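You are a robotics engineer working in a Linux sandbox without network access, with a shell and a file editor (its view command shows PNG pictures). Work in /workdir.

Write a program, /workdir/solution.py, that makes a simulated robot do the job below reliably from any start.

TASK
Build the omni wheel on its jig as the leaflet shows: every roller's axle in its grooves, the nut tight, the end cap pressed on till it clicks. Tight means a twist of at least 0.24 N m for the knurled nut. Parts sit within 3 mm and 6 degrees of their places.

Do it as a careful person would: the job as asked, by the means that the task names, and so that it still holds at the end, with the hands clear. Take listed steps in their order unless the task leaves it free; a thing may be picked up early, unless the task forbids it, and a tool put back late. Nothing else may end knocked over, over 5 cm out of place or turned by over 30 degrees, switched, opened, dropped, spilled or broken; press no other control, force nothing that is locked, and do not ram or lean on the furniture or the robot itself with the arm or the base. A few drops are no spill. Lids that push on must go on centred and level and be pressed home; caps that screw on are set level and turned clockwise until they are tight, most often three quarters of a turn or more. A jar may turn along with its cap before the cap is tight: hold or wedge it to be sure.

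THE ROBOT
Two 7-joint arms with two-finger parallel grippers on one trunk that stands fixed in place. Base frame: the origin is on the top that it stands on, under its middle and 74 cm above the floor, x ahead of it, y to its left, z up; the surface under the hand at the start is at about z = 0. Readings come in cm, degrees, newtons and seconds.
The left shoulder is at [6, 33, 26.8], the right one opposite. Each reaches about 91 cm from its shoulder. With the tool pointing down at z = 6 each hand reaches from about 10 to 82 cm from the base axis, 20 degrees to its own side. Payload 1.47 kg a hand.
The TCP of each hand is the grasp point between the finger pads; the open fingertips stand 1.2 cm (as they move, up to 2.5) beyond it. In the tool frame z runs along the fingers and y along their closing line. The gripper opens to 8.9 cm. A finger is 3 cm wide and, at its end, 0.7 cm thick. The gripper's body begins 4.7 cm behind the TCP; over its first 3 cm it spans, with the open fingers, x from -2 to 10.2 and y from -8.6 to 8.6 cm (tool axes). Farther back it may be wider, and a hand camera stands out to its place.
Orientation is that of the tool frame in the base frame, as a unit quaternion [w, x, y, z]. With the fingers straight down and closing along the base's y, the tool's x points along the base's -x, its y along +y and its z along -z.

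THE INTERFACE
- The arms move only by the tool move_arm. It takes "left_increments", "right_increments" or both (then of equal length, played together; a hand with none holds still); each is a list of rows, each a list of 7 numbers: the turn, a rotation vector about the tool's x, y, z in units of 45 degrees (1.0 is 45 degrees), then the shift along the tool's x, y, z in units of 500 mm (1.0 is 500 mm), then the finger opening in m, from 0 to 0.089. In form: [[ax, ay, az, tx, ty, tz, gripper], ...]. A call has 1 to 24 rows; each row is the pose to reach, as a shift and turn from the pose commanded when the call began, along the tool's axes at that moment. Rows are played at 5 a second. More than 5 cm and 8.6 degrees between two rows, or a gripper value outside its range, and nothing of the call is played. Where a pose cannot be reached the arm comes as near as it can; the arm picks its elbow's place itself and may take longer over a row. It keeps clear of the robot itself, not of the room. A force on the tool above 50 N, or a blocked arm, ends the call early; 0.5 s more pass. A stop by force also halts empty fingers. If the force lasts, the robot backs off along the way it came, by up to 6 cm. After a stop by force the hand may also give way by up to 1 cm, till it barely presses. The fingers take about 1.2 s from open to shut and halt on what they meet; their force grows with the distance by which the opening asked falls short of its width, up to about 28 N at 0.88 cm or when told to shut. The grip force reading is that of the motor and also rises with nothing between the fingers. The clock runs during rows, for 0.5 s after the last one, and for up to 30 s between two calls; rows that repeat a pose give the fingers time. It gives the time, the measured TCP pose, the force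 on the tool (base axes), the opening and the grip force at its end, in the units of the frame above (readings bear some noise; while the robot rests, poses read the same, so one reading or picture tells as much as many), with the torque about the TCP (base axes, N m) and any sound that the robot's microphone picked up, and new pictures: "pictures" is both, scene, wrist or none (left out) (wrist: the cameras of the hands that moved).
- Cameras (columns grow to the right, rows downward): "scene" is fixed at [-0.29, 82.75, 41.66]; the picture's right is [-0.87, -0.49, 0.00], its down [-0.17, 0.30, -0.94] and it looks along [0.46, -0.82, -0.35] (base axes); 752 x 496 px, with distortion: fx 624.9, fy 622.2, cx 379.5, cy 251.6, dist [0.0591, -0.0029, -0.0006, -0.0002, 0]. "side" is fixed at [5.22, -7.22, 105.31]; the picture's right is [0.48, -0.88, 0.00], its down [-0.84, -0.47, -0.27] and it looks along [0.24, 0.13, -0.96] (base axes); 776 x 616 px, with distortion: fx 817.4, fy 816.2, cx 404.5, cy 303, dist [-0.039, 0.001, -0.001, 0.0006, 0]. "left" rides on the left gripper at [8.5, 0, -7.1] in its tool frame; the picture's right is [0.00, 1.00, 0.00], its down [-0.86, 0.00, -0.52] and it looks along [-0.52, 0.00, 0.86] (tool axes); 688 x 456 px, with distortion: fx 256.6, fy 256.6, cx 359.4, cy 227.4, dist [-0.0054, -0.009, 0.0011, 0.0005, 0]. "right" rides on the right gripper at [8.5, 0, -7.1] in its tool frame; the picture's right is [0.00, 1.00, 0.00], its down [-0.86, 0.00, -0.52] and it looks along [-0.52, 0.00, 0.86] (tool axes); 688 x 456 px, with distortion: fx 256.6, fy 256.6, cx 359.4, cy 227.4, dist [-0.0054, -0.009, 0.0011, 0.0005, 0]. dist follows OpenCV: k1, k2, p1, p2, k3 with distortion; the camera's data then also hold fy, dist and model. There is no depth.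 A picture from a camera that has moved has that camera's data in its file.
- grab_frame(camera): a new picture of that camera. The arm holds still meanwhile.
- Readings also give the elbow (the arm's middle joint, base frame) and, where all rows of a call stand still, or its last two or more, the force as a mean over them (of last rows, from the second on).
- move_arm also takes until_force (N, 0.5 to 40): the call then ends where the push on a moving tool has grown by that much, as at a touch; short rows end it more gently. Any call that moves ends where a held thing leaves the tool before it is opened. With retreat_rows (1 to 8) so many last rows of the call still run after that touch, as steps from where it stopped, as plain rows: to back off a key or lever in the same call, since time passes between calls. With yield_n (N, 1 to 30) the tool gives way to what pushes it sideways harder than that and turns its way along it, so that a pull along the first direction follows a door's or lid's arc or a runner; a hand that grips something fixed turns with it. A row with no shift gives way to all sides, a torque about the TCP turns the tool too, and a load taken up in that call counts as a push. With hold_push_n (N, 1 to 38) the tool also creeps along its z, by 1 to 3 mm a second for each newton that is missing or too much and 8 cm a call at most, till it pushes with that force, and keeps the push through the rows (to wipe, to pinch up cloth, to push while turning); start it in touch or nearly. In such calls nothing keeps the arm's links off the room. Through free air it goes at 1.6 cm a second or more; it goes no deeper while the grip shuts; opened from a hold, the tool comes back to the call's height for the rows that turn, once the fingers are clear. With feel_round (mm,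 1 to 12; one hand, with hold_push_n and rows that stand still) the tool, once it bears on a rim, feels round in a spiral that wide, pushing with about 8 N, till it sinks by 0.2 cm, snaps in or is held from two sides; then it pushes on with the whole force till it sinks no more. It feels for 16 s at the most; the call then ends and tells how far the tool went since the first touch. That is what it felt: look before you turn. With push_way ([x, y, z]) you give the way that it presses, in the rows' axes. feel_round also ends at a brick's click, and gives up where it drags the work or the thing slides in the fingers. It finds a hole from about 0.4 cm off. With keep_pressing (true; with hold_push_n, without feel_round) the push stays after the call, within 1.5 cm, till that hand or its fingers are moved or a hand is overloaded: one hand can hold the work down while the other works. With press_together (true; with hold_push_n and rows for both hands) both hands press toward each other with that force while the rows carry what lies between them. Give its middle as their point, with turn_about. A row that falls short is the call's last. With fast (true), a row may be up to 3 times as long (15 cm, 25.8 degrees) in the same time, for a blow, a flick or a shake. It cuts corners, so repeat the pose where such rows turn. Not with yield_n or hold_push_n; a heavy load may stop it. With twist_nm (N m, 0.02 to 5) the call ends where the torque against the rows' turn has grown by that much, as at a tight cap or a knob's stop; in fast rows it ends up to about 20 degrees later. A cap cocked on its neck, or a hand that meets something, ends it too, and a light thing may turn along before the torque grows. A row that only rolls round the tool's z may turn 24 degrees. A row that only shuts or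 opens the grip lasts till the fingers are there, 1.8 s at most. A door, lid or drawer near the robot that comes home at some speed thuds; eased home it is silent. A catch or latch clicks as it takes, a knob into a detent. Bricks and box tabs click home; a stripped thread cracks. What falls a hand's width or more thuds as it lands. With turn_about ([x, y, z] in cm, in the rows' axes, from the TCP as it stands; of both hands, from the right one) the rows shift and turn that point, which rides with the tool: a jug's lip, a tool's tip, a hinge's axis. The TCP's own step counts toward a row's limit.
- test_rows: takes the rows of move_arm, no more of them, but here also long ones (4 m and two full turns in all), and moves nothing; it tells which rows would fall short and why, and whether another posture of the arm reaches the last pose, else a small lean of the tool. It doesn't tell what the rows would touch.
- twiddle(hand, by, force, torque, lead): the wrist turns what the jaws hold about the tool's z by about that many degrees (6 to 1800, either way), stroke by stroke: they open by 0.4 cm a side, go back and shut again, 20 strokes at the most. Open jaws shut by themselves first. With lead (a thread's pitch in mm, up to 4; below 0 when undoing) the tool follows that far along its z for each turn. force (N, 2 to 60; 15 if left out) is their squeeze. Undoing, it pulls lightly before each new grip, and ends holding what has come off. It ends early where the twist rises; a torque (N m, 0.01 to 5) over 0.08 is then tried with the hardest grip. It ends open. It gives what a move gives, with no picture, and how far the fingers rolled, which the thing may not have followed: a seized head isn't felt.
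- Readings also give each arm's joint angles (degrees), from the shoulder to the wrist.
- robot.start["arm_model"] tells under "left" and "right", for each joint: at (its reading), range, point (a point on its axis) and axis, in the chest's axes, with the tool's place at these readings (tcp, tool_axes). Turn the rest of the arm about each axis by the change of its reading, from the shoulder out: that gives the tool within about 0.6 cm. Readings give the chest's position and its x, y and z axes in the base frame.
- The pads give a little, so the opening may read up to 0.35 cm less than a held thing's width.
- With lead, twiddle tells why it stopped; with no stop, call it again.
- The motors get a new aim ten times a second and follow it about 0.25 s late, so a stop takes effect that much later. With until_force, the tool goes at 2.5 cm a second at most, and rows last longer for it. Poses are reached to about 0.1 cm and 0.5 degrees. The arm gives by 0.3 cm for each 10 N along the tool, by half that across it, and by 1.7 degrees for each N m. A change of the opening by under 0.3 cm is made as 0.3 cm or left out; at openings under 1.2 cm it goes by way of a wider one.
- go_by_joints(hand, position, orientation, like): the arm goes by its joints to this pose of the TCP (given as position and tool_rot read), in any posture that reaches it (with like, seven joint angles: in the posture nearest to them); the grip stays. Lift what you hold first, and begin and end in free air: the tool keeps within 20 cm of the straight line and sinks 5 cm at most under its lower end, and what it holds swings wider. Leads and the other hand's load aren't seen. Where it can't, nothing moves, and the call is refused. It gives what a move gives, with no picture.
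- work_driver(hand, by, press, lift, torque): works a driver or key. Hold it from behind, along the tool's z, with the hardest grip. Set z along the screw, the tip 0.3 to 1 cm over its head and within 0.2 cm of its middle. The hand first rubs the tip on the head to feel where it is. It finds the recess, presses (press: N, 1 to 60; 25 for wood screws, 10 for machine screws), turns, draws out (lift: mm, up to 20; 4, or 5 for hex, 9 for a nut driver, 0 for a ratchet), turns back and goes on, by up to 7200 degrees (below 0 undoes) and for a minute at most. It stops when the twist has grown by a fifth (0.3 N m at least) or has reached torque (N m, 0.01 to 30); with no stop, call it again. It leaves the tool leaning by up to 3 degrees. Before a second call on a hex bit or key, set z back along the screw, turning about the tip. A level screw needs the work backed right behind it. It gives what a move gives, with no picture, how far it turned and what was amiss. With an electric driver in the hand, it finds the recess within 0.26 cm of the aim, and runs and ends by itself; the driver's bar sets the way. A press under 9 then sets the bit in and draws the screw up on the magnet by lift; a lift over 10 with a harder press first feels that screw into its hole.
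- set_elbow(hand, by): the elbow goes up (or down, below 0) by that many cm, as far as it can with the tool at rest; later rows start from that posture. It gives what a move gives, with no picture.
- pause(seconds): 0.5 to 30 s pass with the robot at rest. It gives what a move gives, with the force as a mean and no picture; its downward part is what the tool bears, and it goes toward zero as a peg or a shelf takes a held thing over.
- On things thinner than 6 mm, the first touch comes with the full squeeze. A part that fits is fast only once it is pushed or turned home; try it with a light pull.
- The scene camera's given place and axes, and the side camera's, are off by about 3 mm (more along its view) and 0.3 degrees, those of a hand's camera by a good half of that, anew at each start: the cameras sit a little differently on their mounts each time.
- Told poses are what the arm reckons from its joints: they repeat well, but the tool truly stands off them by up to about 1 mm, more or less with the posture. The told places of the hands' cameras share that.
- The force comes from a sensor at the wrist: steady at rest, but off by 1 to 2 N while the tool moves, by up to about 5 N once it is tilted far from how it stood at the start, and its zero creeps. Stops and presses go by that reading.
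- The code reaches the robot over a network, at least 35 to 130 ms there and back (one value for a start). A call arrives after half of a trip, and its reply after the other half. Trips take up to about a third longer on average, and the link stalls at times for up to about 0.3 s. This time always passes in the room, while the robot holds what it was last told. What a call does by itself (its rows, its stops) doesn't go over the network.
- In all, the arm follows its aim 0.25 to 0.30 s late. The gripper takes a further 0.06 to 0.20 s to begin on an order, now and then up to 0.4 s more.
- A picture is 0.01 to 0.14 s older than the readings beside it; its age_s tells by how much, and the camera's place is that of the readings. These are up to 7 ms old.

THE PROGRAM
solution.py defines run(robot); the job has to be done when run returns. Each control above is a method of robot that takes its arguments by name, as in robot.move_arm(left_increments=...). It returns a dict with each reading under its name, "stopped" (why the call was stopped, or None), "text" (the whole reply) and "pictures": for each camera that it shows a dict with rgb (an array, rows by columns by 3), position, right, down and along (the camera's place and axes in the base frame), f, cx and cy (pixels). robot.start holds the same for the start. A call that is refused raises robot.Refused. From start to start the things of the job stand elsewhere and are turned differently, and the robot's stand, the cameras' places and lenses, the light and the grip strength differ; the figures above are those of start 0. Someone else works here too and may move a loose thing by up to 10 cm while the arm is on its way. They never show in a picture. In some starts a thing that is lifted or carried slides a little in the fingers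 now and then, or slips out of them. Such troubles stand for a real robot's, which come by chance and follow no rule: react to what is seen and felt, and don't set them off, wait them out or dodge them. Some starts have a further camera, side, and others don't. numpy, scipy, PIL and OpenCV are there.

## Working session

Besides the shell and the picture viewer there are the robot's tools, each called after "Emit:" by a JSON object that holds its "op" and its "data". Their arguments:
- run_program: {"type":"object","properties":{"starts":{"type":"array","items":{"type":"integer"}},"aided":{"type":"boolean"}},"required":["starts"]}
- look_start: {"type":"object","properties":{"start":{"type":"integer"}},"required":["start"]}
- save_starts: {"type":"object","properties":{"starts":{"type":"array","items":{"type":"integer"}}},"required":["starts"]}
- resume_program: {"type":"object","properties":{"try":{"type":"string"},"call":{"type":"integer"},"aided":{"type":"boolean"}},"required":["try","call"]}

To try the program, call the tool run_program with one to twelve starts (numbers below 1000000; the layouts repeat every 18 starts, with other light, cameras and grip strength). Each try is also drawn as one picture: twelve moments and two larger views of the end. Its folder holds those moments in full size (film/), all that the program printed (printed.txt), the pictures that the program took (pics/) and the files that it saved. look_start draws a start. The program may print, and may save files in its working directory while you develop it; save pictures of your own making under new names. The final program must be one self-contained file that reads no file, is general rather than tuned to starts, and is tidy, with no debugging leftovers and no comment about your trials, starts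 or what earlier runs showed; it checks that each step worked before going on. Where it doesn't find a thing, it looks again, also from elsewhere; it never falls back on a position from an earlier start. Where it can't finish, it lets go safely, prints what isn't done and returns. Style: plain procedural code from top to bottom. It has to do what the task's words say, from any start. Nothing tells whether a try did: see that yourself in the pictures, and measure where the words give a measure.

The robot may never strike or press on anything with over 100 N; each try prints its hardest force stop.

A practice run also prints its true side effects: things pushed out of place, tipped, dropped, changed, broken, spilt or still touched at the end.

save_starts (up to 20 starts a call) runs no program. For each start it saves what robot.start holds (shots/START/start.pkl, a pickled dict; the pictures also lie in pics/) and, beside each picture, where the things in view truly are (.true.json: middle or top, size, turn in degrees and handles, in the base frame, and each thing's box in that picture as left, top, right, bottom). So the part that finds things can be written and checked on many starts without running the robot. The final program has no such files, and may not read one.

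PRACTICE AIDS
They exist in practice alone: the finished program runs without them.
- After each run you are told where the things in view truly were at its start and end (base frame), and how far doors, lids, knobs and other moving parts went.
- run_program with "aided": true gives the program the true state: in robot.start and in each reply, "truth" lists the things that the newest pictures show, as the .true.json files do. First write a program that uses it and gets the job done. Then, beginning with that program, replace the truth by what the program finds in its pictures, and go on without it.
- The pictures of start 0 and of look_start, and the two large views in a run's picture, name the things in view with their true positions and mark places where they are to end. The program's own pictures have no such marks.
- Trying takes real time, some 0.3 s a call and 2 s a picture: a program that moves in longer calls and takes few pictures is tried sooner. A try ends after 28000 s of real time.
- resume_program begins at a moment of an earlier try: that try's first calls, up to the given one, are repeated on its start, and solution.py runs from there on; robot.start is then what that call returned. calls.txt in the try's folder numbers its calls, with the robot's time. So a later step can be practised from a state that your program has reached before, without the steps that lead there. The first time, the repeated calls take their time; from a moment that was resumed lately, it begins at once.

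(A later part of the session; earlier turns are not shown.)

```bash
cd /workdir && cat src/e_fit.py src/f_survey.py
```

```text
# ---------------------------------------------------------------- fitting shapes to pictures

COLOUR = {"jig": "grey", "hub": "steel", "inner spider": "blue", "middle spider": "grey", "outer spider": "orange",
          "roller": "dark", "washer": "steel", "nut": "dark", "cap": "red", "tray": "wood", "rest": "wood"}


def visible(thing, view, points, others):
    eye, seen = camera(view)[:3, 3], in_sight(view, points)
    for blocker in {id(t): t for t in [thing, *others]}.values():
        if rod_distance(blocker["pose"][:3, 3], thing["pose"][:3, 3], eye) < 14:
            seen[seen] = ~hides(blocker["kind"], blocker["pose"], points[seen], eye)
    return seen


def visible_edges(thing, view, others):
    """Pairs of close points along the edges that the view shows of a thing, in the thing's own frame."""
    points, along = outline(thing["kind"], thing["pose"], camera(view)[:3, 3])
    seen = visible(thing, view, points, others)
    return put(inv(thing["pose"]), np.stack([points, points + 0.2 * along])[:, seen])


def edges_in_picture(view, T, pairs):
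    """Pixels, normals and weights of edge points."""
    pixels, ahead = project(view, put(T, pairs))
    length = norm(ahead - pixels, axis=1) + 1e-6
    return pixels, (ahead - pixels)[:, ::-1] * [-1, 1] / length[:, None], np.minimum(length / 3, 1)


def nearest_edges(view, colour, pixels, normals, span):
    """How far along its normal each pixel is from a like edge of the picture, and whether there is one."""
    offsets = np.linspace(-span, span, int(5 * span) + 3)
    spots = pixels[:, None] + offsets[:, None] * normals[:, None]
    gx, gy = [sample(g, spots) for g in view["gradients"]]
    nx, ny = normals.T[:, :, None, None]
    across, along = norm(gx * nx + gy * ny, axis=2), norm(gy * nx - gx * ny, axis=2)
    contrast = across / (sample(view["image"], spots).mean(2) + 0.15)
    side = np.maximum(*[sample(view["colours"][colour], spots + s * normals[:, None]) for s in (-2, 2)])
    merit = np.sqrt(contrast) * (side + 0.3) * np.exp(-offsets ** 2 / (0.7 * span ** 2))
    merit *= (contrast > 0.025) & (along < 0.5 * across)
    merit = merit[:, 1:-1] * (across[:, 1:-1] > across[:, :-2]) * (across[:, 1:-1] >= across[:, 2:])
    rows, k = np.arange(len(pixels)), merit.argmax(1) + 1
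    wide = max(1, round(0.8 / (offsets[1] - offsets[0])))
    a, b, c = [across[rows, np.clip(k + d, 0, len(offsets) - 1)] for d in (-wide, 0, wide)]
    shift = np.clip(0.5 * (a - c) / np.minimum(a - 2 * b + c, -1e-9), -0.6, 0.6)
    return offsets[k] + shift * wide * (offsets[1] - offsets[0]), merit.max(1) > 0


def pixel_rates(view, points, centre, axes):
    """How the pixels of points move for each of the six steps of nudged() about a centre."""
    rate = np.stack([project(view, points + d) - project(view, points - d) for d in 0.01 * np.eye(3)], -1) / 0.02
    return np.concatenate([rate @ axes, np.radians(np.cross((points - centre)[:, None], rate)) @ axes], -1)


def fit(groups, views, slack, others=(), axes=np.eye(3), error=0.3, mount_too=False):
    """Fits groups of things, each moving as one, to the views. slack: how far they may be off in the six steps
    of nudged(); error: how far their edges may be off. With mount_too, the camera's mount is fitted as well."""
    hand, starts = views[0]["hand"], [group[0]["pose"] for group in groups]
    members = [(i, thing, inv(starts[i]) @ thing["pose"]) for i, group in enumerate(groups) for thing in group]
    mount, others = NOW[hand]["told mount"] if mount_too else MOUNT[hand], [*others, *itertools.chain(*groups)]
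    slack = np.r_[np.tile(slack, len(groups)), np.array([0.3, 0.3, 0.3, 0.4, 0.4, 0.4]) * mount_too] + 1e-5
    steps = np.array([np.zeros(6)] * len(groups) + [step_between(mount, MOUNT[hand], mount[:3, :3])])
    for stage, share in enumerate([2.3, 2.3, 1.6, 1.1, 0.8, 0.5, 0.3, 0.2, 0, 0]):
        if stage in (0, 5):
            sights = [(i, thing, view, visible_edges(thing, view, others)) for i, thing, _ in members for view in views]
        H, g = np.diag(slack ** -2), -steps.ravel() / slack ** 2
        for i, thing, view, pairs in sights:
            if pairs.shape[1] < 8:
                continue
            eye, T, points = camera(view), thing["pose"], put(thing["pose"], pairs[0])
            span = max(1.6, share * error * view["lens"]["f"] / norm(T[:3, 3] - eye[:3, 3]))
            pixels, normals, weight = edges_in_picture(view, T, pairs)
            miss, found = nearest_edges(view, COLOUR[thing["kind"]], pixels, normals, span)
            J = np.zeros((len(miss), *steps.shape))
            J[:, i] = np.einsum("nk,nkj->nj", normals, pixel_rates(view, points, groups[i][0]["pose"][:3, 3], axes))
            if mount_too:
                J[:, -1] = -np.einsum("nk,nkj->nj", normals, pixel_rates(view, points, eye[:3, 3], eye[:3, :3]))
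            J = J.reshape(len(miss), -1)
            weight = weight * found / (1 + (miss / (span / 3)) ** 2) / math.sqrt(1 + weight.sum() / 10) / 0.35 ** 2
            H, g = H + J.T @ (J * weight[:, None]), g + J.T @ (miss * weight)
        steps += np.linalg.solve(H, g).reshape(-1, 6)
        for i, thing, relative in members:
            thing["pose"] = nudged(starts[i], steps[i], axes) @ relative
        MOUNT[hand] = nudged(mount, steps[-1], mount[:3, :3])


def agreement(thing, views, others=()):
    """From 0 to 1: how far the views show the thing's edges and its colour where its pose puts them."""
    colour, sums = COLOUR[thing["kind"]], np.zeros(4)
    for view in views:
        pairs, points = visible_edges(thing, view, others), skin(thing)[:500]
        ray = camera(view)[:3, 3] - points
        points = points[visible(thing, view, points + 0.3 * ray / norm(ray, axis=1)[:, None], others)]
        if pairs.shape[1] and len(points):
            pixels, normals, weight = edges_in_picture(view, thing["pose"], pairs)
            miss, found = nearest_edges(view, colour, pixels, normals, 2)
            tint = sample(view["colours"][colour], project(view, points)).mean()
            sums += [weight @ (found * between(miss, -1.1, 1.1, 0.6)), weight.sum(), tint * weight.sum(), 1]
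    return sums[0] / (sums[1] + 3) * min(1, sums[2] / (sums[1] + 1e-6) / 0.5)


# ---------------------------------------------------------------- finding things on the table

PIXEL = 0.2
BARREL = np.array([(s * z, s * barrel(z)) for s in (1, -1) for z in np.linspace(-2.33, 2.33, 9)])
# Faces seen from above (height, outlines), the turn after which they repeat, and the height of the thing's origin.
FACES = {
    "jig": ([(0.81, [oblong(5.37, 5.37)])], 90, 0),
    "hub": ([(0.58, [circle(2.3)]), (5.89, [circle(1.2)]), (9.06, [circle(0.5)])], 5, 0),
    "inner spider": ([(1.65, [star(0), oblong(1.14, 1.14)])], 90, 0),
    "middle spider": ([(2.92, [star(45), oblong(1.14, 1.14)])], 90, 0),
    "outer spider": ([(0.9, [star(45), oblong(1.14, 1.14)])], 90, 0),
    "roller": ([(1.7, [BARREL])], 180, 1.7),
    "washer": ([(0.4, [circle(1.9), circle(0.6)])], 5, 0),
    "nut": ([(1.1, [circle(1.72)])], 5, 0),
    "cap": ([(0.9, [circle(1.1)])], 5, 0),
    "tray": ([(1.5, [oblong(9.2, 3.2)])], 180, 0),
}
# Parts that may have toppled: the height of their origin when they lie, and their half profile.
LYING = {"hub": (2.3, [(0, 2.3), (0.6, 2.3), (0.6, 1.1), (5.9, 1.1), (5.9, 0.5), (9, 0.5)]),
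         "nut": (1.7, [(0, 1.7), (1.4, 1.7)]), "cap": (1.09, [(0, 1.09), (1.5, 1.09)])}


def plan_view(views, colour, height, low, high):
    """The views laid onto a level plane: a map of one colour, and the edge field."""
    xs, ys = [np.arange(a, b, PIXEL) for a, b in zip(low, high)]
    grid = np.dstack([*np.meshgrid(xs, ys), np.full((len(ys), len(xs)), height)])
    maps, total = np.zeros(grid.shape, np.float32), 1e-3
    for view in views:
        coarse, eye = cv2.resize(grid, None, fx=0.25, fy=0.25), camera(view)[:3, 3]
        weight = cv2.erode(in_sight(view, coarse).astype(np.float32), np.ones((3, 3)))
        weight *= (20 * (eye[2] - height)) ** 2 / norm(coarse - eye, axis=2) ** 4
        weight, pixels = cv2.resize(weight, grid.shape[1::-1])[..., None], project(view, grid)
        edges = edge_field(sample(view["image"], pixels), 0.06)
        maps += weight * np.dstack([sample(view["colours"][colour], pixels), edges])
        total = total + weight
    return maps / total


def template(loops, yaw):
    """Weights that score a plan view for a face: its colour inside and not around it, and its edges."""
    half = int(max(norm(loop, axis=1).max() for loop in loops) / PIXEL) + 5
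    loops = [np.round((loop @ pose(yaw=yaw)[:2, :2].T / PIXEL + half + 0.375) * 4).astype(np.int32) for loop in loops]
    mask = cv2.resize(cv2.fillPoly(np.zeros((8 * half + 4,) * 2, np.float32), loops, 1), (2 * half + 1,) * 2,
                      interpolation=cv2.INTER_AREA)
    ring = cv2.dilate(mask, np.ones((7, 7))) - mask
    field = edge_field(np.dstack([cv2.GaussianBlur(mask, (0, 0), 0.8) / 10] * 3), 0.1)
    return np.dstack([mask / mask.sum() - 0.5 * ring / ring.sum(), field / norm(field, axis=2).sum()])


def candidates(kind, views, low, high, count, level=0, lying=False):
    """The likeliest poses of a kind of thing within a rectangle of the table."""
    faces, period, origin = FACES[kind]
    if lying:
        origin, profile = LYING[kind]
        faces, period = [(0.85 * origin, [np.vstack([profile, np.multiply(profile[::-1], [1, -1])])])], 360
    low, high, yaws = np.subtract(low, 9), np.add(high, 9), np.arange(0, period, 10 if kind == "roller" or lying else 5)
    scores = []
    for height, loops in faces:
        maps = plan_view(views, COLOUR[kind], height + level, low, high)
        scores.append([sum(cv2.filter2D(maps[..., c], -1, weights[..., c]) for c in range(3))
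                       for weights in [template(loops, yaw) for yaw in yaws]])
    scores = (np.mean(scores, 0) + np.min(scores, 0))[:, 45:-45, 45:-45] / 2
    best, found = scores.max(0), []
    while len(found) < count and best.max() > 0.25:
        row, column = np.unravel_index(best.argmax(), best.shape)
        place = [*(low + 9 + PIXEL * np.array([column, row])), origin + level]
        yaw = yaws[scores[:, row, column].argmax()]
        found.append({"kind": kind, "pose": pose(place, yaw, 90 * lying), "score": best.max()})
        cv2.circle(best, (int(column), int(row)), int((5 if kind == "tray" else 2) / PIXEL), 0, -1)
    return found


def toppled(thing):
    return thing["pose"][2, 2] < 0.7


def refine(thing, views):
    """Fits a thing that lies loose and tells how well the views agree with it."""
    kind, start, others = thing["kind"], thing["pose"], [t for t in THINGS if t is not thing]
    views = sorted(views, key=lambda v: (not in_sight(v, start[None, :3, 3])[0], norm((camera(v) - start)[:3, 3])))[:3]

    def trial(T, slack, doubt=0):
        copy = {**thing, "pose": T}
        fit([[copy]], views, slack, others, pose(yaw=yaw_of(T))[:3, :3])
        sunk = max(0, -0.25 - skin(copy)[:, 2].min())
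        return agreement(copy, views, others) - doubt - sunk, copy["pose"]

    def best_of(trials):
        return max(trials, key=lambda option: option[0])

    turns = {"hub": (0, -15, 15, -30, 30, 45), "nut": (0, 15)}.get(kind, [0])
    if kind == "roller":
        slack = [0.5, 0.5, 0.5, 0, 12, 10]
        best = trial(start, slack)
        if best[0] < 0.65:
            place = [*best[1][:2, 3], max(1.75, best[1][2, 3])]
            best = best_of([best] + [trial(pose(place, yaw_of(best[1]), pitch), slack) for pitch in (0, -20, 20)])
    elif toppled(thing):
        starts = [nudged(start, [0, 0, 0, *np.cross([0, 0, tilt], start[:3, 2])]) @ pose(yaw=turn)
                  for tilt in ((0, 12, -12) if kind == "hub" else (0,)) for turn in turns]
        best = best_of(trial(T, [0.5, 0.5, 0.5, 8, 8, 8], 0.03 + 0.03 * (k > 0)) for k, T in enumerate(starts))
    else:
        best = best_of(trial(start @ pose(yaw=turn), [0.5, 0.5, 0, 0, 0, 8], 0.01 * (turn != 0)) for turn in turns)
        if len(views) > 1 and kind in GRIPS and (best[0] < 0.6 or start[2, 3] > 1.2):  # it may lie on something
            best = best_of([best, trial(best[1], [0.5, 0.5, 0.6, 7, 7, 8], 0.15 * (start[2, 3] < 1.2))])
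    thing["pose"] = best[1]
    return best[0]


# ---------------------------------------------------------------- survey

WANTED = {"jig": 1, "tray": 2, "inner spider": 1, "middle spider": 1, "outer spider": 1, "roller": 8,
          "washer": 1, "nut": 1, "cap": 1, "hub": 1}
TABLE = (-3, -58), (56, 52)
OUTSKIRTS = [((-9, -68), (-1, 75)), ((-3, 50), (68, 75)), ((54, -68), (68, 52)), ((-3, -68), (56, -56))]
VIEWPOINTS = (31, 0, 26), (22, 0, 26), (28, 180, 10), (16, 0, 40)  # x, turn and lean of the hands for a row of looks
SURE = 0.38   # agreement from which a thing counts as seen
CLEAR = 0.48  # agreement times score from which a find needs no look from elsewhere


def known(kind):
    return [thing for thing in THINGS if thing["kind"] == kind]


def built(kind=None):
    return [thing for thing in THINGS if thing.get("built") and kind in (None, thing["kind"])]


def loose(kind=None):
    return [thing for thing in THINGS if not thing.get("built") and thing["kind"] in ([kind] if kind else GRIPS)]


def apart(a, b):
    return norm(a["pose"][:2, 3] - b["pose"][:2, 3])


def survey_views(viewpoint, near=None):
    """Looks down on the table from a row of places: all six, or the three nearest to a given y."""
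    x, yaw, pitch = viewpoint
    stations = list(zip(["left"] * 3 + ["right"] * 3, (5, 21, 37, -5, -20, -35)))
    if near is not None:
        stations = [s for s in stations if s in sorted(stations, key=lambda s: abs(s[1] - near))[:3]]
    return [look(hand) for hand, y in stations if travel(hand, pose([x, y, 29], yaw, pitch) @ DOWN)]


def measure_room(views):
    """Finds where the table ends at the wall on the right and at the leaflet's foot."""
    table = plan_view(views, "table", 0, (15, -85), (70, 45))[..., 0]
    rows = np.flatnonzero(table[:, :int(25 / PIXEL)].mean(1) > 0.5)
    strip = cv2.blur(table, (1, int(42 / PIXEL)), borderType=cv2.BORDER_REPLICATE)[int(65 / PIXEL):int(105 / PIXEL)]
    column = np.argmax(strip.min(0) < 0.1)
    row = strip[:, min(column + 3, strip.shape[1] - 1)].argmin()
    ROOM.update(wall=-85 + PIXEL * rows[0], leaflet=pose([15 + PIXEL * column - 0.4, -20 + PIXEL * row, 0]))


def is_new(thing):
    """Whether a thing can be where it seems to be, and isn't one that is known already."""
    points = skin(thing)[:500]
    inside = sum(solid_at(shape(t["kind"]), put(inv(t["pose"] @ shape(t["kind"])["frame"]), points)).mean()
                 for t in built())
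    return (inside < 0.25 and room_distance(thing["pose"][:3, 3]) > 0
            and all(norm((thing["pose"] - t["pose"])[:3, 3]) > 1.6 for t in known(thing["kind"])))


def detect(kind, views, low, high, levels, least=CLEAR, fallen=False):
    """Adds the missing things of a kind that the views show in a rectangle, standing or lying at the given levels."""
    before, finds = len(THINGS), []
    for lying in [False] + [True] * (fallen and kind in LYING):
        found = [t for level in levels for t in candidates(kind, views, low, high, WANTED[kind] + 2, level, lying)]
        found = sorted(found, key=lambda t: -t["score"])[:WANTED[kind] + 4]
        finds += [(refine(thing, views), thing) for thing in found if is_new(thing)]
    for merit, thing in sorted(finds, key=lambda find: -find[0] * find[1]["score"]):
        log("detect", kind, describe(thing), "score %.2f merit %.2f" % (thing["score"], merit))  # dbg
        if len(known(kind)) < WANTED[kind] and merit > SURE and merit * thing["score"] > least and is_new(thing):
            THINGS.append(thing)
    return len(THINGS) > before


def add_rest(washer, views):
    """The wooden rest under the washer shows by its two ends."""
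    yaws = range(0, 180, 5)
    ends = np.array([put(pose(washer["pose"][:3, 3], yaw), oblong(2.25, 0.55) @ np.eye(2, 3)) for yaw in yaws])
    wood = sum(sample(view["colours"]["wood"], project(view, ends)) * in_sight(view, ends) for view in views).sum(1)
    THINGS.append({"kind": "rest", "pose": pose(washer["pose"][:3, 3] * [1, 1, 0], yaws[wood.argmax()])})


def calibrate(hand, far):
    """Finds the true mount of a hand's camera from looks at the jig from all round; gives the jig's pose by it."""
    jig, near = known("jig")[0], []
    for yaw in (0, -90, 180, 90) if hand == "left" else (0, 90, 180, -90):
        T = pose(jig["pose"][:3, 3], yaw) @ pose([3, 0, 14]) @ DOWN
        if travel(hand, T) and not move(hand, T):
            near.append(look(hand))
    views, marks = near + [view for view in far if view["hand"] == hand], [dict(thing) for thing in THINGS]
    for error in (0.45, 0.25, 0.12):
        fit([[t] for t in marks], views, [0.4, 0.4, 0, 0, 0, 3], error=error, mount_too=True)
        marks[1:] = [t for t in marks[1:] if error > 0.4 or agreement(t, views) > 0.3]
    log("calibrate", hand, len(near), step_between(NOW[hand]["told mount"], MOUNT[hand], MOUNT[hand][:3, :3]).round(3),  # dbg
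        [(describe(t), round(agreement(t, near), 2)) for t in marks])  # dbg
    return marks[0]["pose"]


def survey():
    """Finds the room, the jig and the parts, and brings both hands and their cameras into one frame."""
    ROOM.update(wall=-53.0, leaflet=pose([43, 0, 0]))  # narrow bounds for the arms until the room is measured
    views = []
    for viewpoint in VIEWPOINTS:
        views += survey_views(viewpoint)
        measure_room(views)
        found = [(refine(jig, views), jig) for jig in candidates("jig", views, *TABLE, 2)]
        log("jig", [(round(m, 2), describe(t)) for m, t in found])  # dbg
        if found and max(merit for merit, _ in found) > SURE:
            break
    else:
        raise RuntimeError("the jig is not to be found")
    THINGS.append(max(found, key=lambda find: find[0])[1])
    for kind in ("inner spider", "middle spider", "outer spider"):
        THINGS.extend(candidates(kind, views, *TABLE, 1))
    jigs = [calibrate(hand, views) for hand in HANDS]
    for hand, jig in zip(HANDS, jigs):
        NOW[hand]["offset"] = (np.mean(jigs, 0) - jig)[:3, 3]
        note_aim(hand, nudged(aimed(hand), NOW[hand]["offset"]))
    for view in views:
        view["tool"] = nudged(view["tool"], NOW[view["hand"]]["offset"])
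    THINGS[:] = [{"kind": "jig", "pose": nudged(jigs[0], step_between(*jigs) / 2), "built": True}]
    for kind in list(WANTED)[1:]:
        detect(kind, views, *TABLE, [1.0 * (kind == "washer")])
    for washer in known("washer"):
        add_rest(washer, views)
    for kind in GRIPS:
        if len(known(kind)) < WANTED[kind]:
            search(kind)


def search(kind, near=None):
    """Looks for the missing things of a kind on the table and on the wheel: from near a place, then from all sides."""
    middle, top, seen = built()[0]["pose"][:2, 3], max(skin(thing)[:, 2].max() for thing in built()), []
    areas = [(*TABLE, [0, 1.0]), (middle - 8, middle + 8, [*np.arange(0.8, top, 0.9)])]
    outskirts = [(*strip, [0]) for strip in OUTSKIRTS]
    for viewpoint, y in [(VIEWPOINTS[0], near)] * (near is not None) + [(point, None) for point in VIEWPOINTS]:
        views = survey_views(viewpoint, y)
        draw("search", [], views)  # dbg
        seen += views
        if views and any(detect(kind, views, *area, fallen=True) for area in areas + outskirts * (y is None)):
            return True
    return bool(seen) and any(detect(kind, seen, *area, least=0, fallen=True) for area in areas[::-1] + outskirts)
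```

```bash
cd /workdir && cat src/g_pick.py
```

```text
# ---------------------------------------------------------------- picking up

# Width between the fingers, height of the grip on the part, how far the fingertips go beyond it, and turns.
GRIPS = {
    "hub": (2.17, 4.3, 1.5, range(0, 360, 90)),
    "inner spider": (4.84, 1.27, 0.75, range(0, 360, 90)),
    "middle spider": (4.84, 2.54, 1.0, range(45, 360, 90)),
    "outer spider": (4.84, 0.5, 0.3, range(45, 360, 90)),
    "roller": (2.75, 0, 0.65, (0, 180)),
    "washer": (3.8, 0.2, 0.5, range(0, 360, 15)),
    "nut": (3.46, 0.7, 0.45, range(15, 360, 30)),
    "cap": (2.2, 0.7, 0.35, range(0, 360, 15)),
}
AXLE = 6.0    # a roller that is hemmed in can be taken by the ends of its axle
HOVER = 5.5
REGRIP = 40   # cost of having to put a part down and take it anew


def obstacles(place, things):
    """Points on the room and on things around a place, thinned out with their distance."""
    grid = place * [1, 1, 0] + np.mgrid[-15:15:0.6, -15:15:0.6, 0.3:20:0.6].reshape(3, -1).T
    points = np.vstack([grid[abs(room_distance(grid) + 0.1) < 0.4]] + [skin(thing) for thing in things])
    points = points[norm(points[:, :2] - place[:2], axis=1) < np.minimum(16, 6.5 + 1.6 * points[:, 2])]
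    cell = np.where(norm(points - place, axis=1) < 5.5, 0.2, 0.5)[:, None]
    return points[np.unique((points // cell + 512) @ [1 << 20, 1 << 10, 1], return_index=True)[1]]


def gripper_gap(T, opening, points):
    """The least gap between the points and the gripper on its way along its own axis to T."""
    low, high = gripper_boxes(opening)
    x, y, z = put(inv(T), points).T.astype(np.float32)
    near = (x > -6) & (x < 11.5) & (abs(y) < 9.5) & (z < np.where((abs(x) < 3) & (abs(y) < opening / 2 + 3), 4, -1))
    x, y, z = x[near, None], y[near, None], z[near, None]
    outside = np.array([np.maximum(x - high[:, 0], low[:, 0] - x),
                        np.maximum(y - high[:, 1], low[:, 1] - y), z - high[:, 2]])
    return (norm(np.maximum(outside, 0), axis=0) + np.minimum(outside.max(0), 0)).min(initial=2)


def grip_choices(kind):
    """Grips on a kind of part: cost, whether it only serves to shift it, width, turn, leans and place on the pads."""
    closed, _, beyond, yaws = GRIPS[kind]
    leaning = [(pitch, shift) for pitch in (-15, 15, -30, 30, -45, 45) for shift in (0, math.copysign(0.9, pitch))]
    choices = [(closed, yaw, pitch, 0, shift, beyond) for yaw in yaws for pitch, shift in [(0, 0)] + leaning]
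    if kind in LYING:
        choices += [(closed, yaw, side * pitch, 0, side * shift, min(beyond, 0.7)) for yaw in yaws for side in (1, -1)
                    for pitch, shift in ((55, 0), (62, 0), (70, 0), (132, -0.9))]
    if "spider" in kind:  # leaning fingers reach the floors of the notches with one corner
        choices = [(closed, yaw, 0, 0, 0, beyond) for yaw in yaws] + [
            (3.98, yaw, 28 * side, 0, 1.2 * side, 0.27) for yaw in yaws for side in (1, -1)]
    if kind == "roller":
        leaning += [(0, 0), (0, -0.8), (0, 0.8)]
        choices = [(closed, yaw, pitch, roll, shift, depth) for yaw in yaws for pitch, shift in leaning
                   for roll in (0, -12, 12, -24, 24, -36, 36) for depth in (beyond, 0.3)]
        choices += [(closed, yaw, pitch, roll, shift, depth) for yaw in yaws for pitch in (0, -15, 15)
                    for roll in (0, -12, 12) for shift in (0, -1.25, 1.25) for depth in (0.3, 0, -0.3)]
        choices += [(AXLE, yaw, pitch, 0, shift, 0.6) for yaw in (90, -90) for pitch, shift in leaning]
    for across, yaw, pitch, roll, shift, depth in set(choices):
        poor = across != closed or pitch != 0 or abs(shift) > 1 or depth < 0.2
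        cost = 0.3 * abs(pitch) + 0.4 * abs(roll) + 15 * abs(shift) + 60 * max(0, beyond - depth) * (kind == "roller")
        yield cost + REGRIP * poor + 15 * (across == AXLE), poor, across, yaw, pitch, roll, shift, depth


def grasps(thing, choice, points):
    """The tool pose for a choice of grip, with each opening at which the fingers get there clear of the points."""
    kind, (cost, poor, closed, yaw, pitch, roll, shift, depth) = thing["kind"], choice
    height = 2.7 if kind == "hub" and toppled(thing) else GRIPS[kind][1]
    T = thing["pose"] @ pose([0, 0, height], yaw, pitch, roll) @ DOWN @ pose([shift, 0, depth - fingertip(closed)])
    tips = put(T, np.c_[oblong(1.5, closed / 2 + 0.9), np.full(4, fingertip(closed))])
    short = max(0, 0.12 - tips[:, 2].min()) / -T[2, 2]
    if T[2, 2] > -0.65 or depth - short < {"washer": 0.05, "roller": min(0.25, depth)}.get(kind, 0.15):
        return
    T, cost = backed(T, short), cost + 60 * short + 60 * abs(T[2, 1]) * toppled(thing)
    for play in (1.6, 0.8):
        gap = gripper_gap(T, closed + play, points)
        gap = min(gap, gripper_gap(T, closed, points) + 0.1) if gap > 0.03 else gap
        if gap > 0.03:
            yield {"cost": cost + 6 * (play < 1) + 150 * max(0, 0.6 - gap) ** 2,
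                   "tool": T, "closed": closed, "opening": closed + play, "poor": poor}
        if gap > 0.5 or gap < -0.45:
            break


def backed(T, distance):
    return T @ pose([0, 0, -distance])


def plan_grasp(thing, things, handicap):
    """The best grip on a thing that lies among others and the hand for it, given a further cost for each hand."""
    best, place = {"cost": 400, "hand": None, "thing": thing}, thing["pose"][:3, 3]
    if thing["kind"] == "roller":
        axle = thing["pose"][:3, 0]
        thing["pose"] = pose(place, yaw_of(thing["pose"]), -math.degrees(math.atan2(axle[2], norm(axle[:2]))))
    handicap = {hand: handicap.get(hand, 0) + norm(place[:2] - ARM[hand]["point"][0, :2]) / 8 for hand in HANDS}
    points = obstacles(place, [t for t in things if t is not thing])
    for choice in sorted(grip_choices(thing["kind"])):
        if choice[0] + min(handicap.values()) > best["cost"]:
            break
        for way, hand in itertools.product(grasps(thing, choice, points), HANDS):
            T, cost = way["tool"], way["cost"] + handicap[hand]
            for step in [step_between(T, tried) for side, tried in TRIED if side == hand]:
                cost += 20 * (norm(step) < 3) + 8 * (norm(step[:3]) < 2)
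            if cost < best["cost"]:
                cost += postures(hand, [above(backed(T, HOVER)), backed(T, HOVER), T])[1].min(initial=1000)
            if cost < best["cost"]:
                best.update(way, cost=cost, hand=hand)
    log("plan", thing["kind"], describe(thing), "cost %.0f" % best["cost"], best["hand"], best["hand"] and (step_between(thing["pose"], best["tool"] @ DOWN, thing["pose"][:3, :3])[:3].round(1), Rotation.from_matrix((inv(thing["pose"]) @ best["tool"] @ DOWN)[:3, :3]).as_euler("ZYX", degrees=True).round(), round(best["opening"], 2), "POOR" * best["poor"]))  # dbg
    return best


def clear_to_go(hand, T):
    """Whether the arm can go straight on to T with the gripper clear of everything."""
    q, ok = reach(hand, joints(hand)[None], T, 10)
    points, way = obstacles(T[:3, 3], THINGS), [nudged(T, s * step_between(T, tool(hand))) for s in (0, 0.3, 0.6)]
    return (ok[0] and posture_cost(hand, q)[0] < 100 and clear_of_other(hand, q, joints(other(hand)))
            and all(gripper_gap(place, NOW[hand]["opening"], points) > 1 for place in way))


def side_look(hand):
    """A look from a little to one side; the hand comes back."""
    here, views = aimed(hand), []
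    for x, y in ((-5, 5), (-5, -5), (-7, 0), (0, 6), (0, -6)):
        if not views and clear_to_go(hand, here @ pose([x, y, -1.5])):
            views = [] if move(hand, here @ pose([x, y, -1.5])) else [look(hand)]
            move(hand, here)
    return views


def forget(thing):
    THINGS[:] = [t for t in THINGS if t is not thing]


def find_again(thing, views=()):
    """Looks for a thing that isn't where it was: close by in the given views, then all over the table."""
    log("LOST", thing["kind"], describe(thing))  # dbg
    forget(thing)
    place = thing["pose"][:2, 3]
    if not (views and detect(thing["kind"], views, place - 5, place + 5, [0, 1.0], fallen=True)):
        search(thing["kind"], place[1])


def holds(hand):
    return bool(NOW[hand]["thing"]) and abs(width(hand) - NOW[hand]["closed"] + 0.1) < 0.4


def let_go(hand):
    """Opens the fingers a little and draws the hand back."""
    grip(hand, min(8.9, max(width(hand), NOW[hand]["closed"]) + 0.6))
    NOW[hand]["thing"] = None
    move(hand, backed(aimed(hand), 2), step=0.5)
    move(hand, raised(aimed(hand), 4))


def check_load(hand):
    """Whether the hand still has its part; if not, looks for the part, first below the hand."""
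    thing = NOW[hand]["thing"]
    if holds(hand):
        return True
    thing["pose"], NOW[hand]["thing"], NOW["dropped by"] = tool(hand), None, hand
    find_again(thing)
    return False


def pick(plan):
    """Looks at a thing closely and grips it. Tells whether the hand has it."""
    thing, hand, T, closed = plan["thing"], plan["hand"], plan["tool"], plan["closed"]
    before, grasp = thing["pose"], inv(thing["pose"]) @ T
    if not travel(hand, backed(T, HOVER), T) or move(hand, backed(T, HOVER), plan["opening"]):
        TRIED.extend([(hand, T)] * 4)
        return False
    was = describe(thing)  # dbg
    for twice in [False] * (thing["kind"] not in ("roller", "hub") and not toppled(thing)) + [True]:
        thing["pose"], views = before, (side_look(hand) if twice else []) + [look(hand)]
        merit = refine(thing, views)
        if merit > SURE:
            break
    log("pick", was, "->", describe(thing), "merit %.2f" % merit, versus(thing))  # dbg
    draw("pick", [thing], views)  # dbg
    if merit < SURE:
        find_again(thing, views)
        return False
    T, change = thing["pose"] @ grasp, step_between(before, thing["pose"])
    gap = gripper_gap(T, plan["opening"], obstacles(T[:3, 3], [t for t in THINGS if t is not thing]))
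    if norm(change[:3]) > 0.6 or norm(change[3:5]) > 8 or abs(change[5]) > 16 or gap < -0.05:
        log("NOTE plan anew", change, round(gap, 2))  # dbg
        return False
    TRIED.append((hand, T))
    if move(hand, backed(T, 2.5)) or (move(hand, T, step=0.3, until_force=5) and norm((tool(hand) - T)[:3, 3]) > 0.3):
        log("NOTE not reached", step_between(T, tool(hand)), forces(hand))  # dbg
        move(hand, backed(aimed(hand), 3), step=1)
        return False
    grip(hand, max(1.25, closed - 1.1))
    log("gripped", forces(hand), NOW["reply"][hand + "_gripper_force"], step_between(T, tool(hand)))  # dbg
    reached = nudged(T, step_between(T, tool(hand), T[:3, :3]) * [1, 0, 1, 0, 1, 0], T[:3, :3])
    NOW[hand].update(thing=thing, held=inv(reached) @ thing["pose"], closed=closed, origin=thing["pose"])
    if not holds(hand):
        log("NOTE bad grip")  # dbg
        let_go(hand)
    return holds(hand)


def lift_out(hand):
    """Lifts the part that has just been gripped. Tells whether the hand still has it."""
    thing = NOW[hand]["thing"]
    move(hand, backed(aimed(hand), 3), step=1)
    if room_distance(skin(thing) * [1, 1, 0] + [0, 0, 9.7]).min() < 1 and thing["pose"][0, 3] < 20:
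        move(hand, nudged(aimed(hand), [4, 0, 1]), step=1)  # out from under the plate on the mast
    lift(hand)
    return check_load(hand)


def check_grip(hand, view):
    """Measures how the part sits in the fingers, where it may have slid, and tells how well the view agrees."""
    thing, axes = NOW[hand]["thing"], view["tool"][:3, :3]
    turns = [0.5, 0.7 if thing["kind"] == "roller" else 2, 1.5]
    sinks = np.arange(0.3, 3.3 if thing["kind"] == "hub" else 1.3, 0.4)
    guesses = [([0, 0, 0], [0.07, 0.05, 0.03, *turns], 0)]
    guesses += [([0, 0, z], [0.04, 0.05, 0.3, *turns], 0.05) for z in sinks]
    guesses += [([x, 0, z, 0, pitch, 0], [0.2, 0.05, 0.2, 0.5, 6, 1.5], 0.09)
                for pitch in (0, -10, 10, -22, 22) for x in (0, -0.6, 0.6) for z in [-0.4, 0, *sinks[1:]]]
    best = {"merit": -1}
    for count, (start, slack, doubt) in enumerate(guesses):
        if count > len(sinks) and best["merit"] > 0.5:
            break
        trial = {**thing, "pose": nudged(view["tool"] @ NOW[hand]["held"], start, axes)}
        fit([[trial]], [view], slack, built(), axes, 0.15)
        trial["merit"] = agreement(trial, [view], built()) - doubt
        trial["count"] = count  # dbg
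        best = max(best, trial, key=lambda t: t["merit"])
    thing["pose"], held = best["pose"], inv(view["tool"]) @ best["pose"]
    log("  grip", step_between(NOW[hand]["held"], held), "merit %.2f" % best["merit"], best["count"], versus(thing))  # dbg
    if best["merit"] > SURE:
        NOW[hand]["held"] = held
    return best["merit"]


def best_turn(hand, thing, held, target, leans, height):
    """Of a held part's poses that look alike at the target, the one that suits the arm and leaves the gripper
    most room when the part is a given height above it: cost, room and turn."""
    if thing["kind"] == "roller":
        roll = math.degrees(math.atan2(-held[2, 1], -held[2, 2]))
        turns = [(abs(lean - leans[0]) / 2, pose(roll=lean) @ pose(yaw=flip) @ pose(roll=roll))
                 for lean in leans for flip in (0, 180)]
    else:
        turns = [(0, pose(yaw=yaw)) for yaw in range(0, 360, 45 if thing["kind"] in ("washer", "nut", "cap") else 90)]
    options, points = [], obstacles(target[:3, 3], [t for t in THINGS if t is not thing])
    across = AXLE if thing["kind"] == "roller" and abs(held[1, 0]) > 0.7 else GRIPS[thing["kind"]][0]
    for cost, turn in turns:
        T = target @ turn @ inv(held)
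        gap = gripper_gap(raised(T, height), across + 0.6, points)
        costs = postures(hand, [above(T), raised(T, 6), T])[1]
        options.append((cost + costs.min(initial=1000) + 100 * max(0, 0.5 - gap) ** 2, gap, turn))
    return min(options, key=lambda option: option[0])


def finished_wheel():
    return {"kind": "wheel", "pose": known("jig")[0]["pose"]}


def free_spots(hand, near):
    """Places on the table with room all round for the held part, best near a point and in reach of both hands."""
    thing = NOW[hand]["thing"]
    spots = np.mgrid[14:54:1.0, -44:44:1.0, 8:9].reshape(3, -1).T
    points = np.vstack([skin(t)[::7, :2] for t in [*THINGS, finished_wheel()] if t is not thing])
    room = np.minimum(cKDTree(points).query(spots[:, :2])[0], room_distance(spots) - 4)
    room -= 6.2 if "spider" in thing["kind"] else 3.2
    cost = 15 * np.maximum(0, 2 - room) ** 2 + 1000 * (room < 0.3) + norm(spots[:, :2] - near, axis=1) / 4
    cost += 3 * np.maximum(0, 14.5 - norm(spots[:, :2] - finished_wheel()["pose"][:2, 3], axis=1)) ** 2
    for side in HANDS:
        far = norm(spots[:, :2] - ARM[side]["point"][0, :2], axis=1)
        cost += ((far < 28) | (far > 62)) * (1000 if side == hand else REGRIP)
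    found = []
    for spot in spots[np.argsort(cost)[:(cost < 1000).sum()]] * [1, 1, 0]:
        if len(found) < 14 and all(norm(spot - earlier) > 4 for earlier in found):
            found.append(spot)
    return [spot + [0, 0, 1.39 * (thing["kind"] == "roller")] for spot in found]


def stance(hand):
    """The held part's pose in the tool frame. For one that was gripped lying, a pose that leans less from the tool
    and stands on the lowest point of part and fingers: let go like that, the part rocks onto its foot."""
    held, kind = NOW[hand]["held"], NOW[hand]["thing"]["kind"]
    lean = math.degrees(math.atan2(held[0, 2], -held[2, 2]))
    if kind not in LYING or abs(lean) < 48:
        return held
    frame = nudged(held, [0, 0, 0, 0, lean - math.copysign(42, lean), 0])
    tips = [[x, 0, fingertip(width(hand)) + 0.1] for x in (-1.6, 1.6)]
    return frame @ pose([0, 0, put(inv(frame), np.vstack([put(held, shape(kind)["skin"]), tips]))[:, 2].min()])


def put_down(hand, target, held):
    T = target @ inv(held)
    if not move(hand, raised(T, 0.6), step=0.4, until_force=5):
        move(hand, raised(T, -0.5), step=0.08, until_force=3)
    log("  set down", step_between(target, tool(hand) @ held), forces(hand))  # dbg
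    actual = T @ NOW[hand]["held"]
    lying = actual if actual[2, 2] < 0.5 else target
    NOW[hand]["thing"].update({"pose": lying, "tries": 0, "hard": False, "in the way": False})
    let_go(hand)


def low_way(hand, target):
    """Tool poses that take the gripped part straight to the target, just over what lies between, or None."""
    thing, start = NOW[hand]["thing"], aimed(hand)
    step = step_between(start, target @ inv(NOW[hand]["held"]))
    way = [nudged(start, share * step) for share in np.linspace(0, 1, 2 + int(norm(step[:3])))]
    points = np.vstack([obstacles(T[:3, 3], [t for t in THINGS if t is not thing]) for T in way[::-4] + way[:1]])
    swept = np.vstack([put(T @ inv(start), skin(thing)[:300]) for T in way])
    under = (cKDTree(swept[:, :2]).query(points[:, :2])[0] < 0.8) & (points[:, 2] < 8)
    least = points[under, 2].max(initial=0) - swept[:, 2].min() + 0.6
    for height in np.arange(max(least, 0.6), 4.5):
        lifted, q = [raised(T, height) for T in way], joints(hand)[None]
        for T in [*lifted, raised(way[-1], height / 2), way[-1]]:
            q, ok = reach(hand, q, T, 5)
            if not (ok[0] and posture_cost(hand, q)[0] < 1000 and clear_of_other(hand, q, joints(other(hand)))):
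                return None
            if gripper_gap(T, width(hand) + 0.3, points) < 0.4:
                break
        else:
            return lifted
    return None


def shift_aside(hand):
    """Carries a part that has a poor grip low over the table to a free spot. Tells whether the hand is rid of it."""
    thing = NOW[hand]["thing"]
    for spot in free_spots(hand, thing["pose"][:2, 3]):
        target = pose(spot, yaw_of(thing["pose"]))
        way = low_way(hand, target)
        log("  low way", spot, way and round(way[0][2, 3] - aimed(hand)[2, 3], 1))  # dbg
        if way:
            stopped = move(hand, way[0], step=0.5) or move(hand, way[-1], step=0.5, until_force=6)
            if check_load(hand) and not stopped:
                put_down(hand, target, NOW[hand]["held"])
            break
    return not holds(hand)


def set_down(hand):
    """Puts the held part down on a free spot of the table, or else back where it came from."""
    thing, state = NOW[hand]["thing"], NOW[hand]
    for place in [pose(spot, yaw) for spot in free_spots(hand, [30, 0]) for yaw in (0, 45)] + [None]:
        held = state["held"] if place is None else stance(hand)
        cost, _, turn = (0, 0, None) if place is None else best_turn(hand, thing, held, place, [0], 0)
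        target = state["origin"] if place is None else place @ turn
        log("  spot", target[:3, 3], "cost %.0f" % cost)  # dbg
        if not holds(hand) or (cost < 60 and travel(hand, target @ inv(held))):
            break
    else:
        target = nudged(state["origin"], [*(tool(hand) - state["origin"])[:2, 3], 0])
    if holds(hand):
        move(hand, raised(target @ inv(held), 4.5), until_force=8)
    if check_load(hand):
        view = look(hand)
        check_grip(hand, view)
        draw("aside", [thing], [view])  # dbg
        put_down(hand, target, state["held"] if place is None else stance(hand))
```

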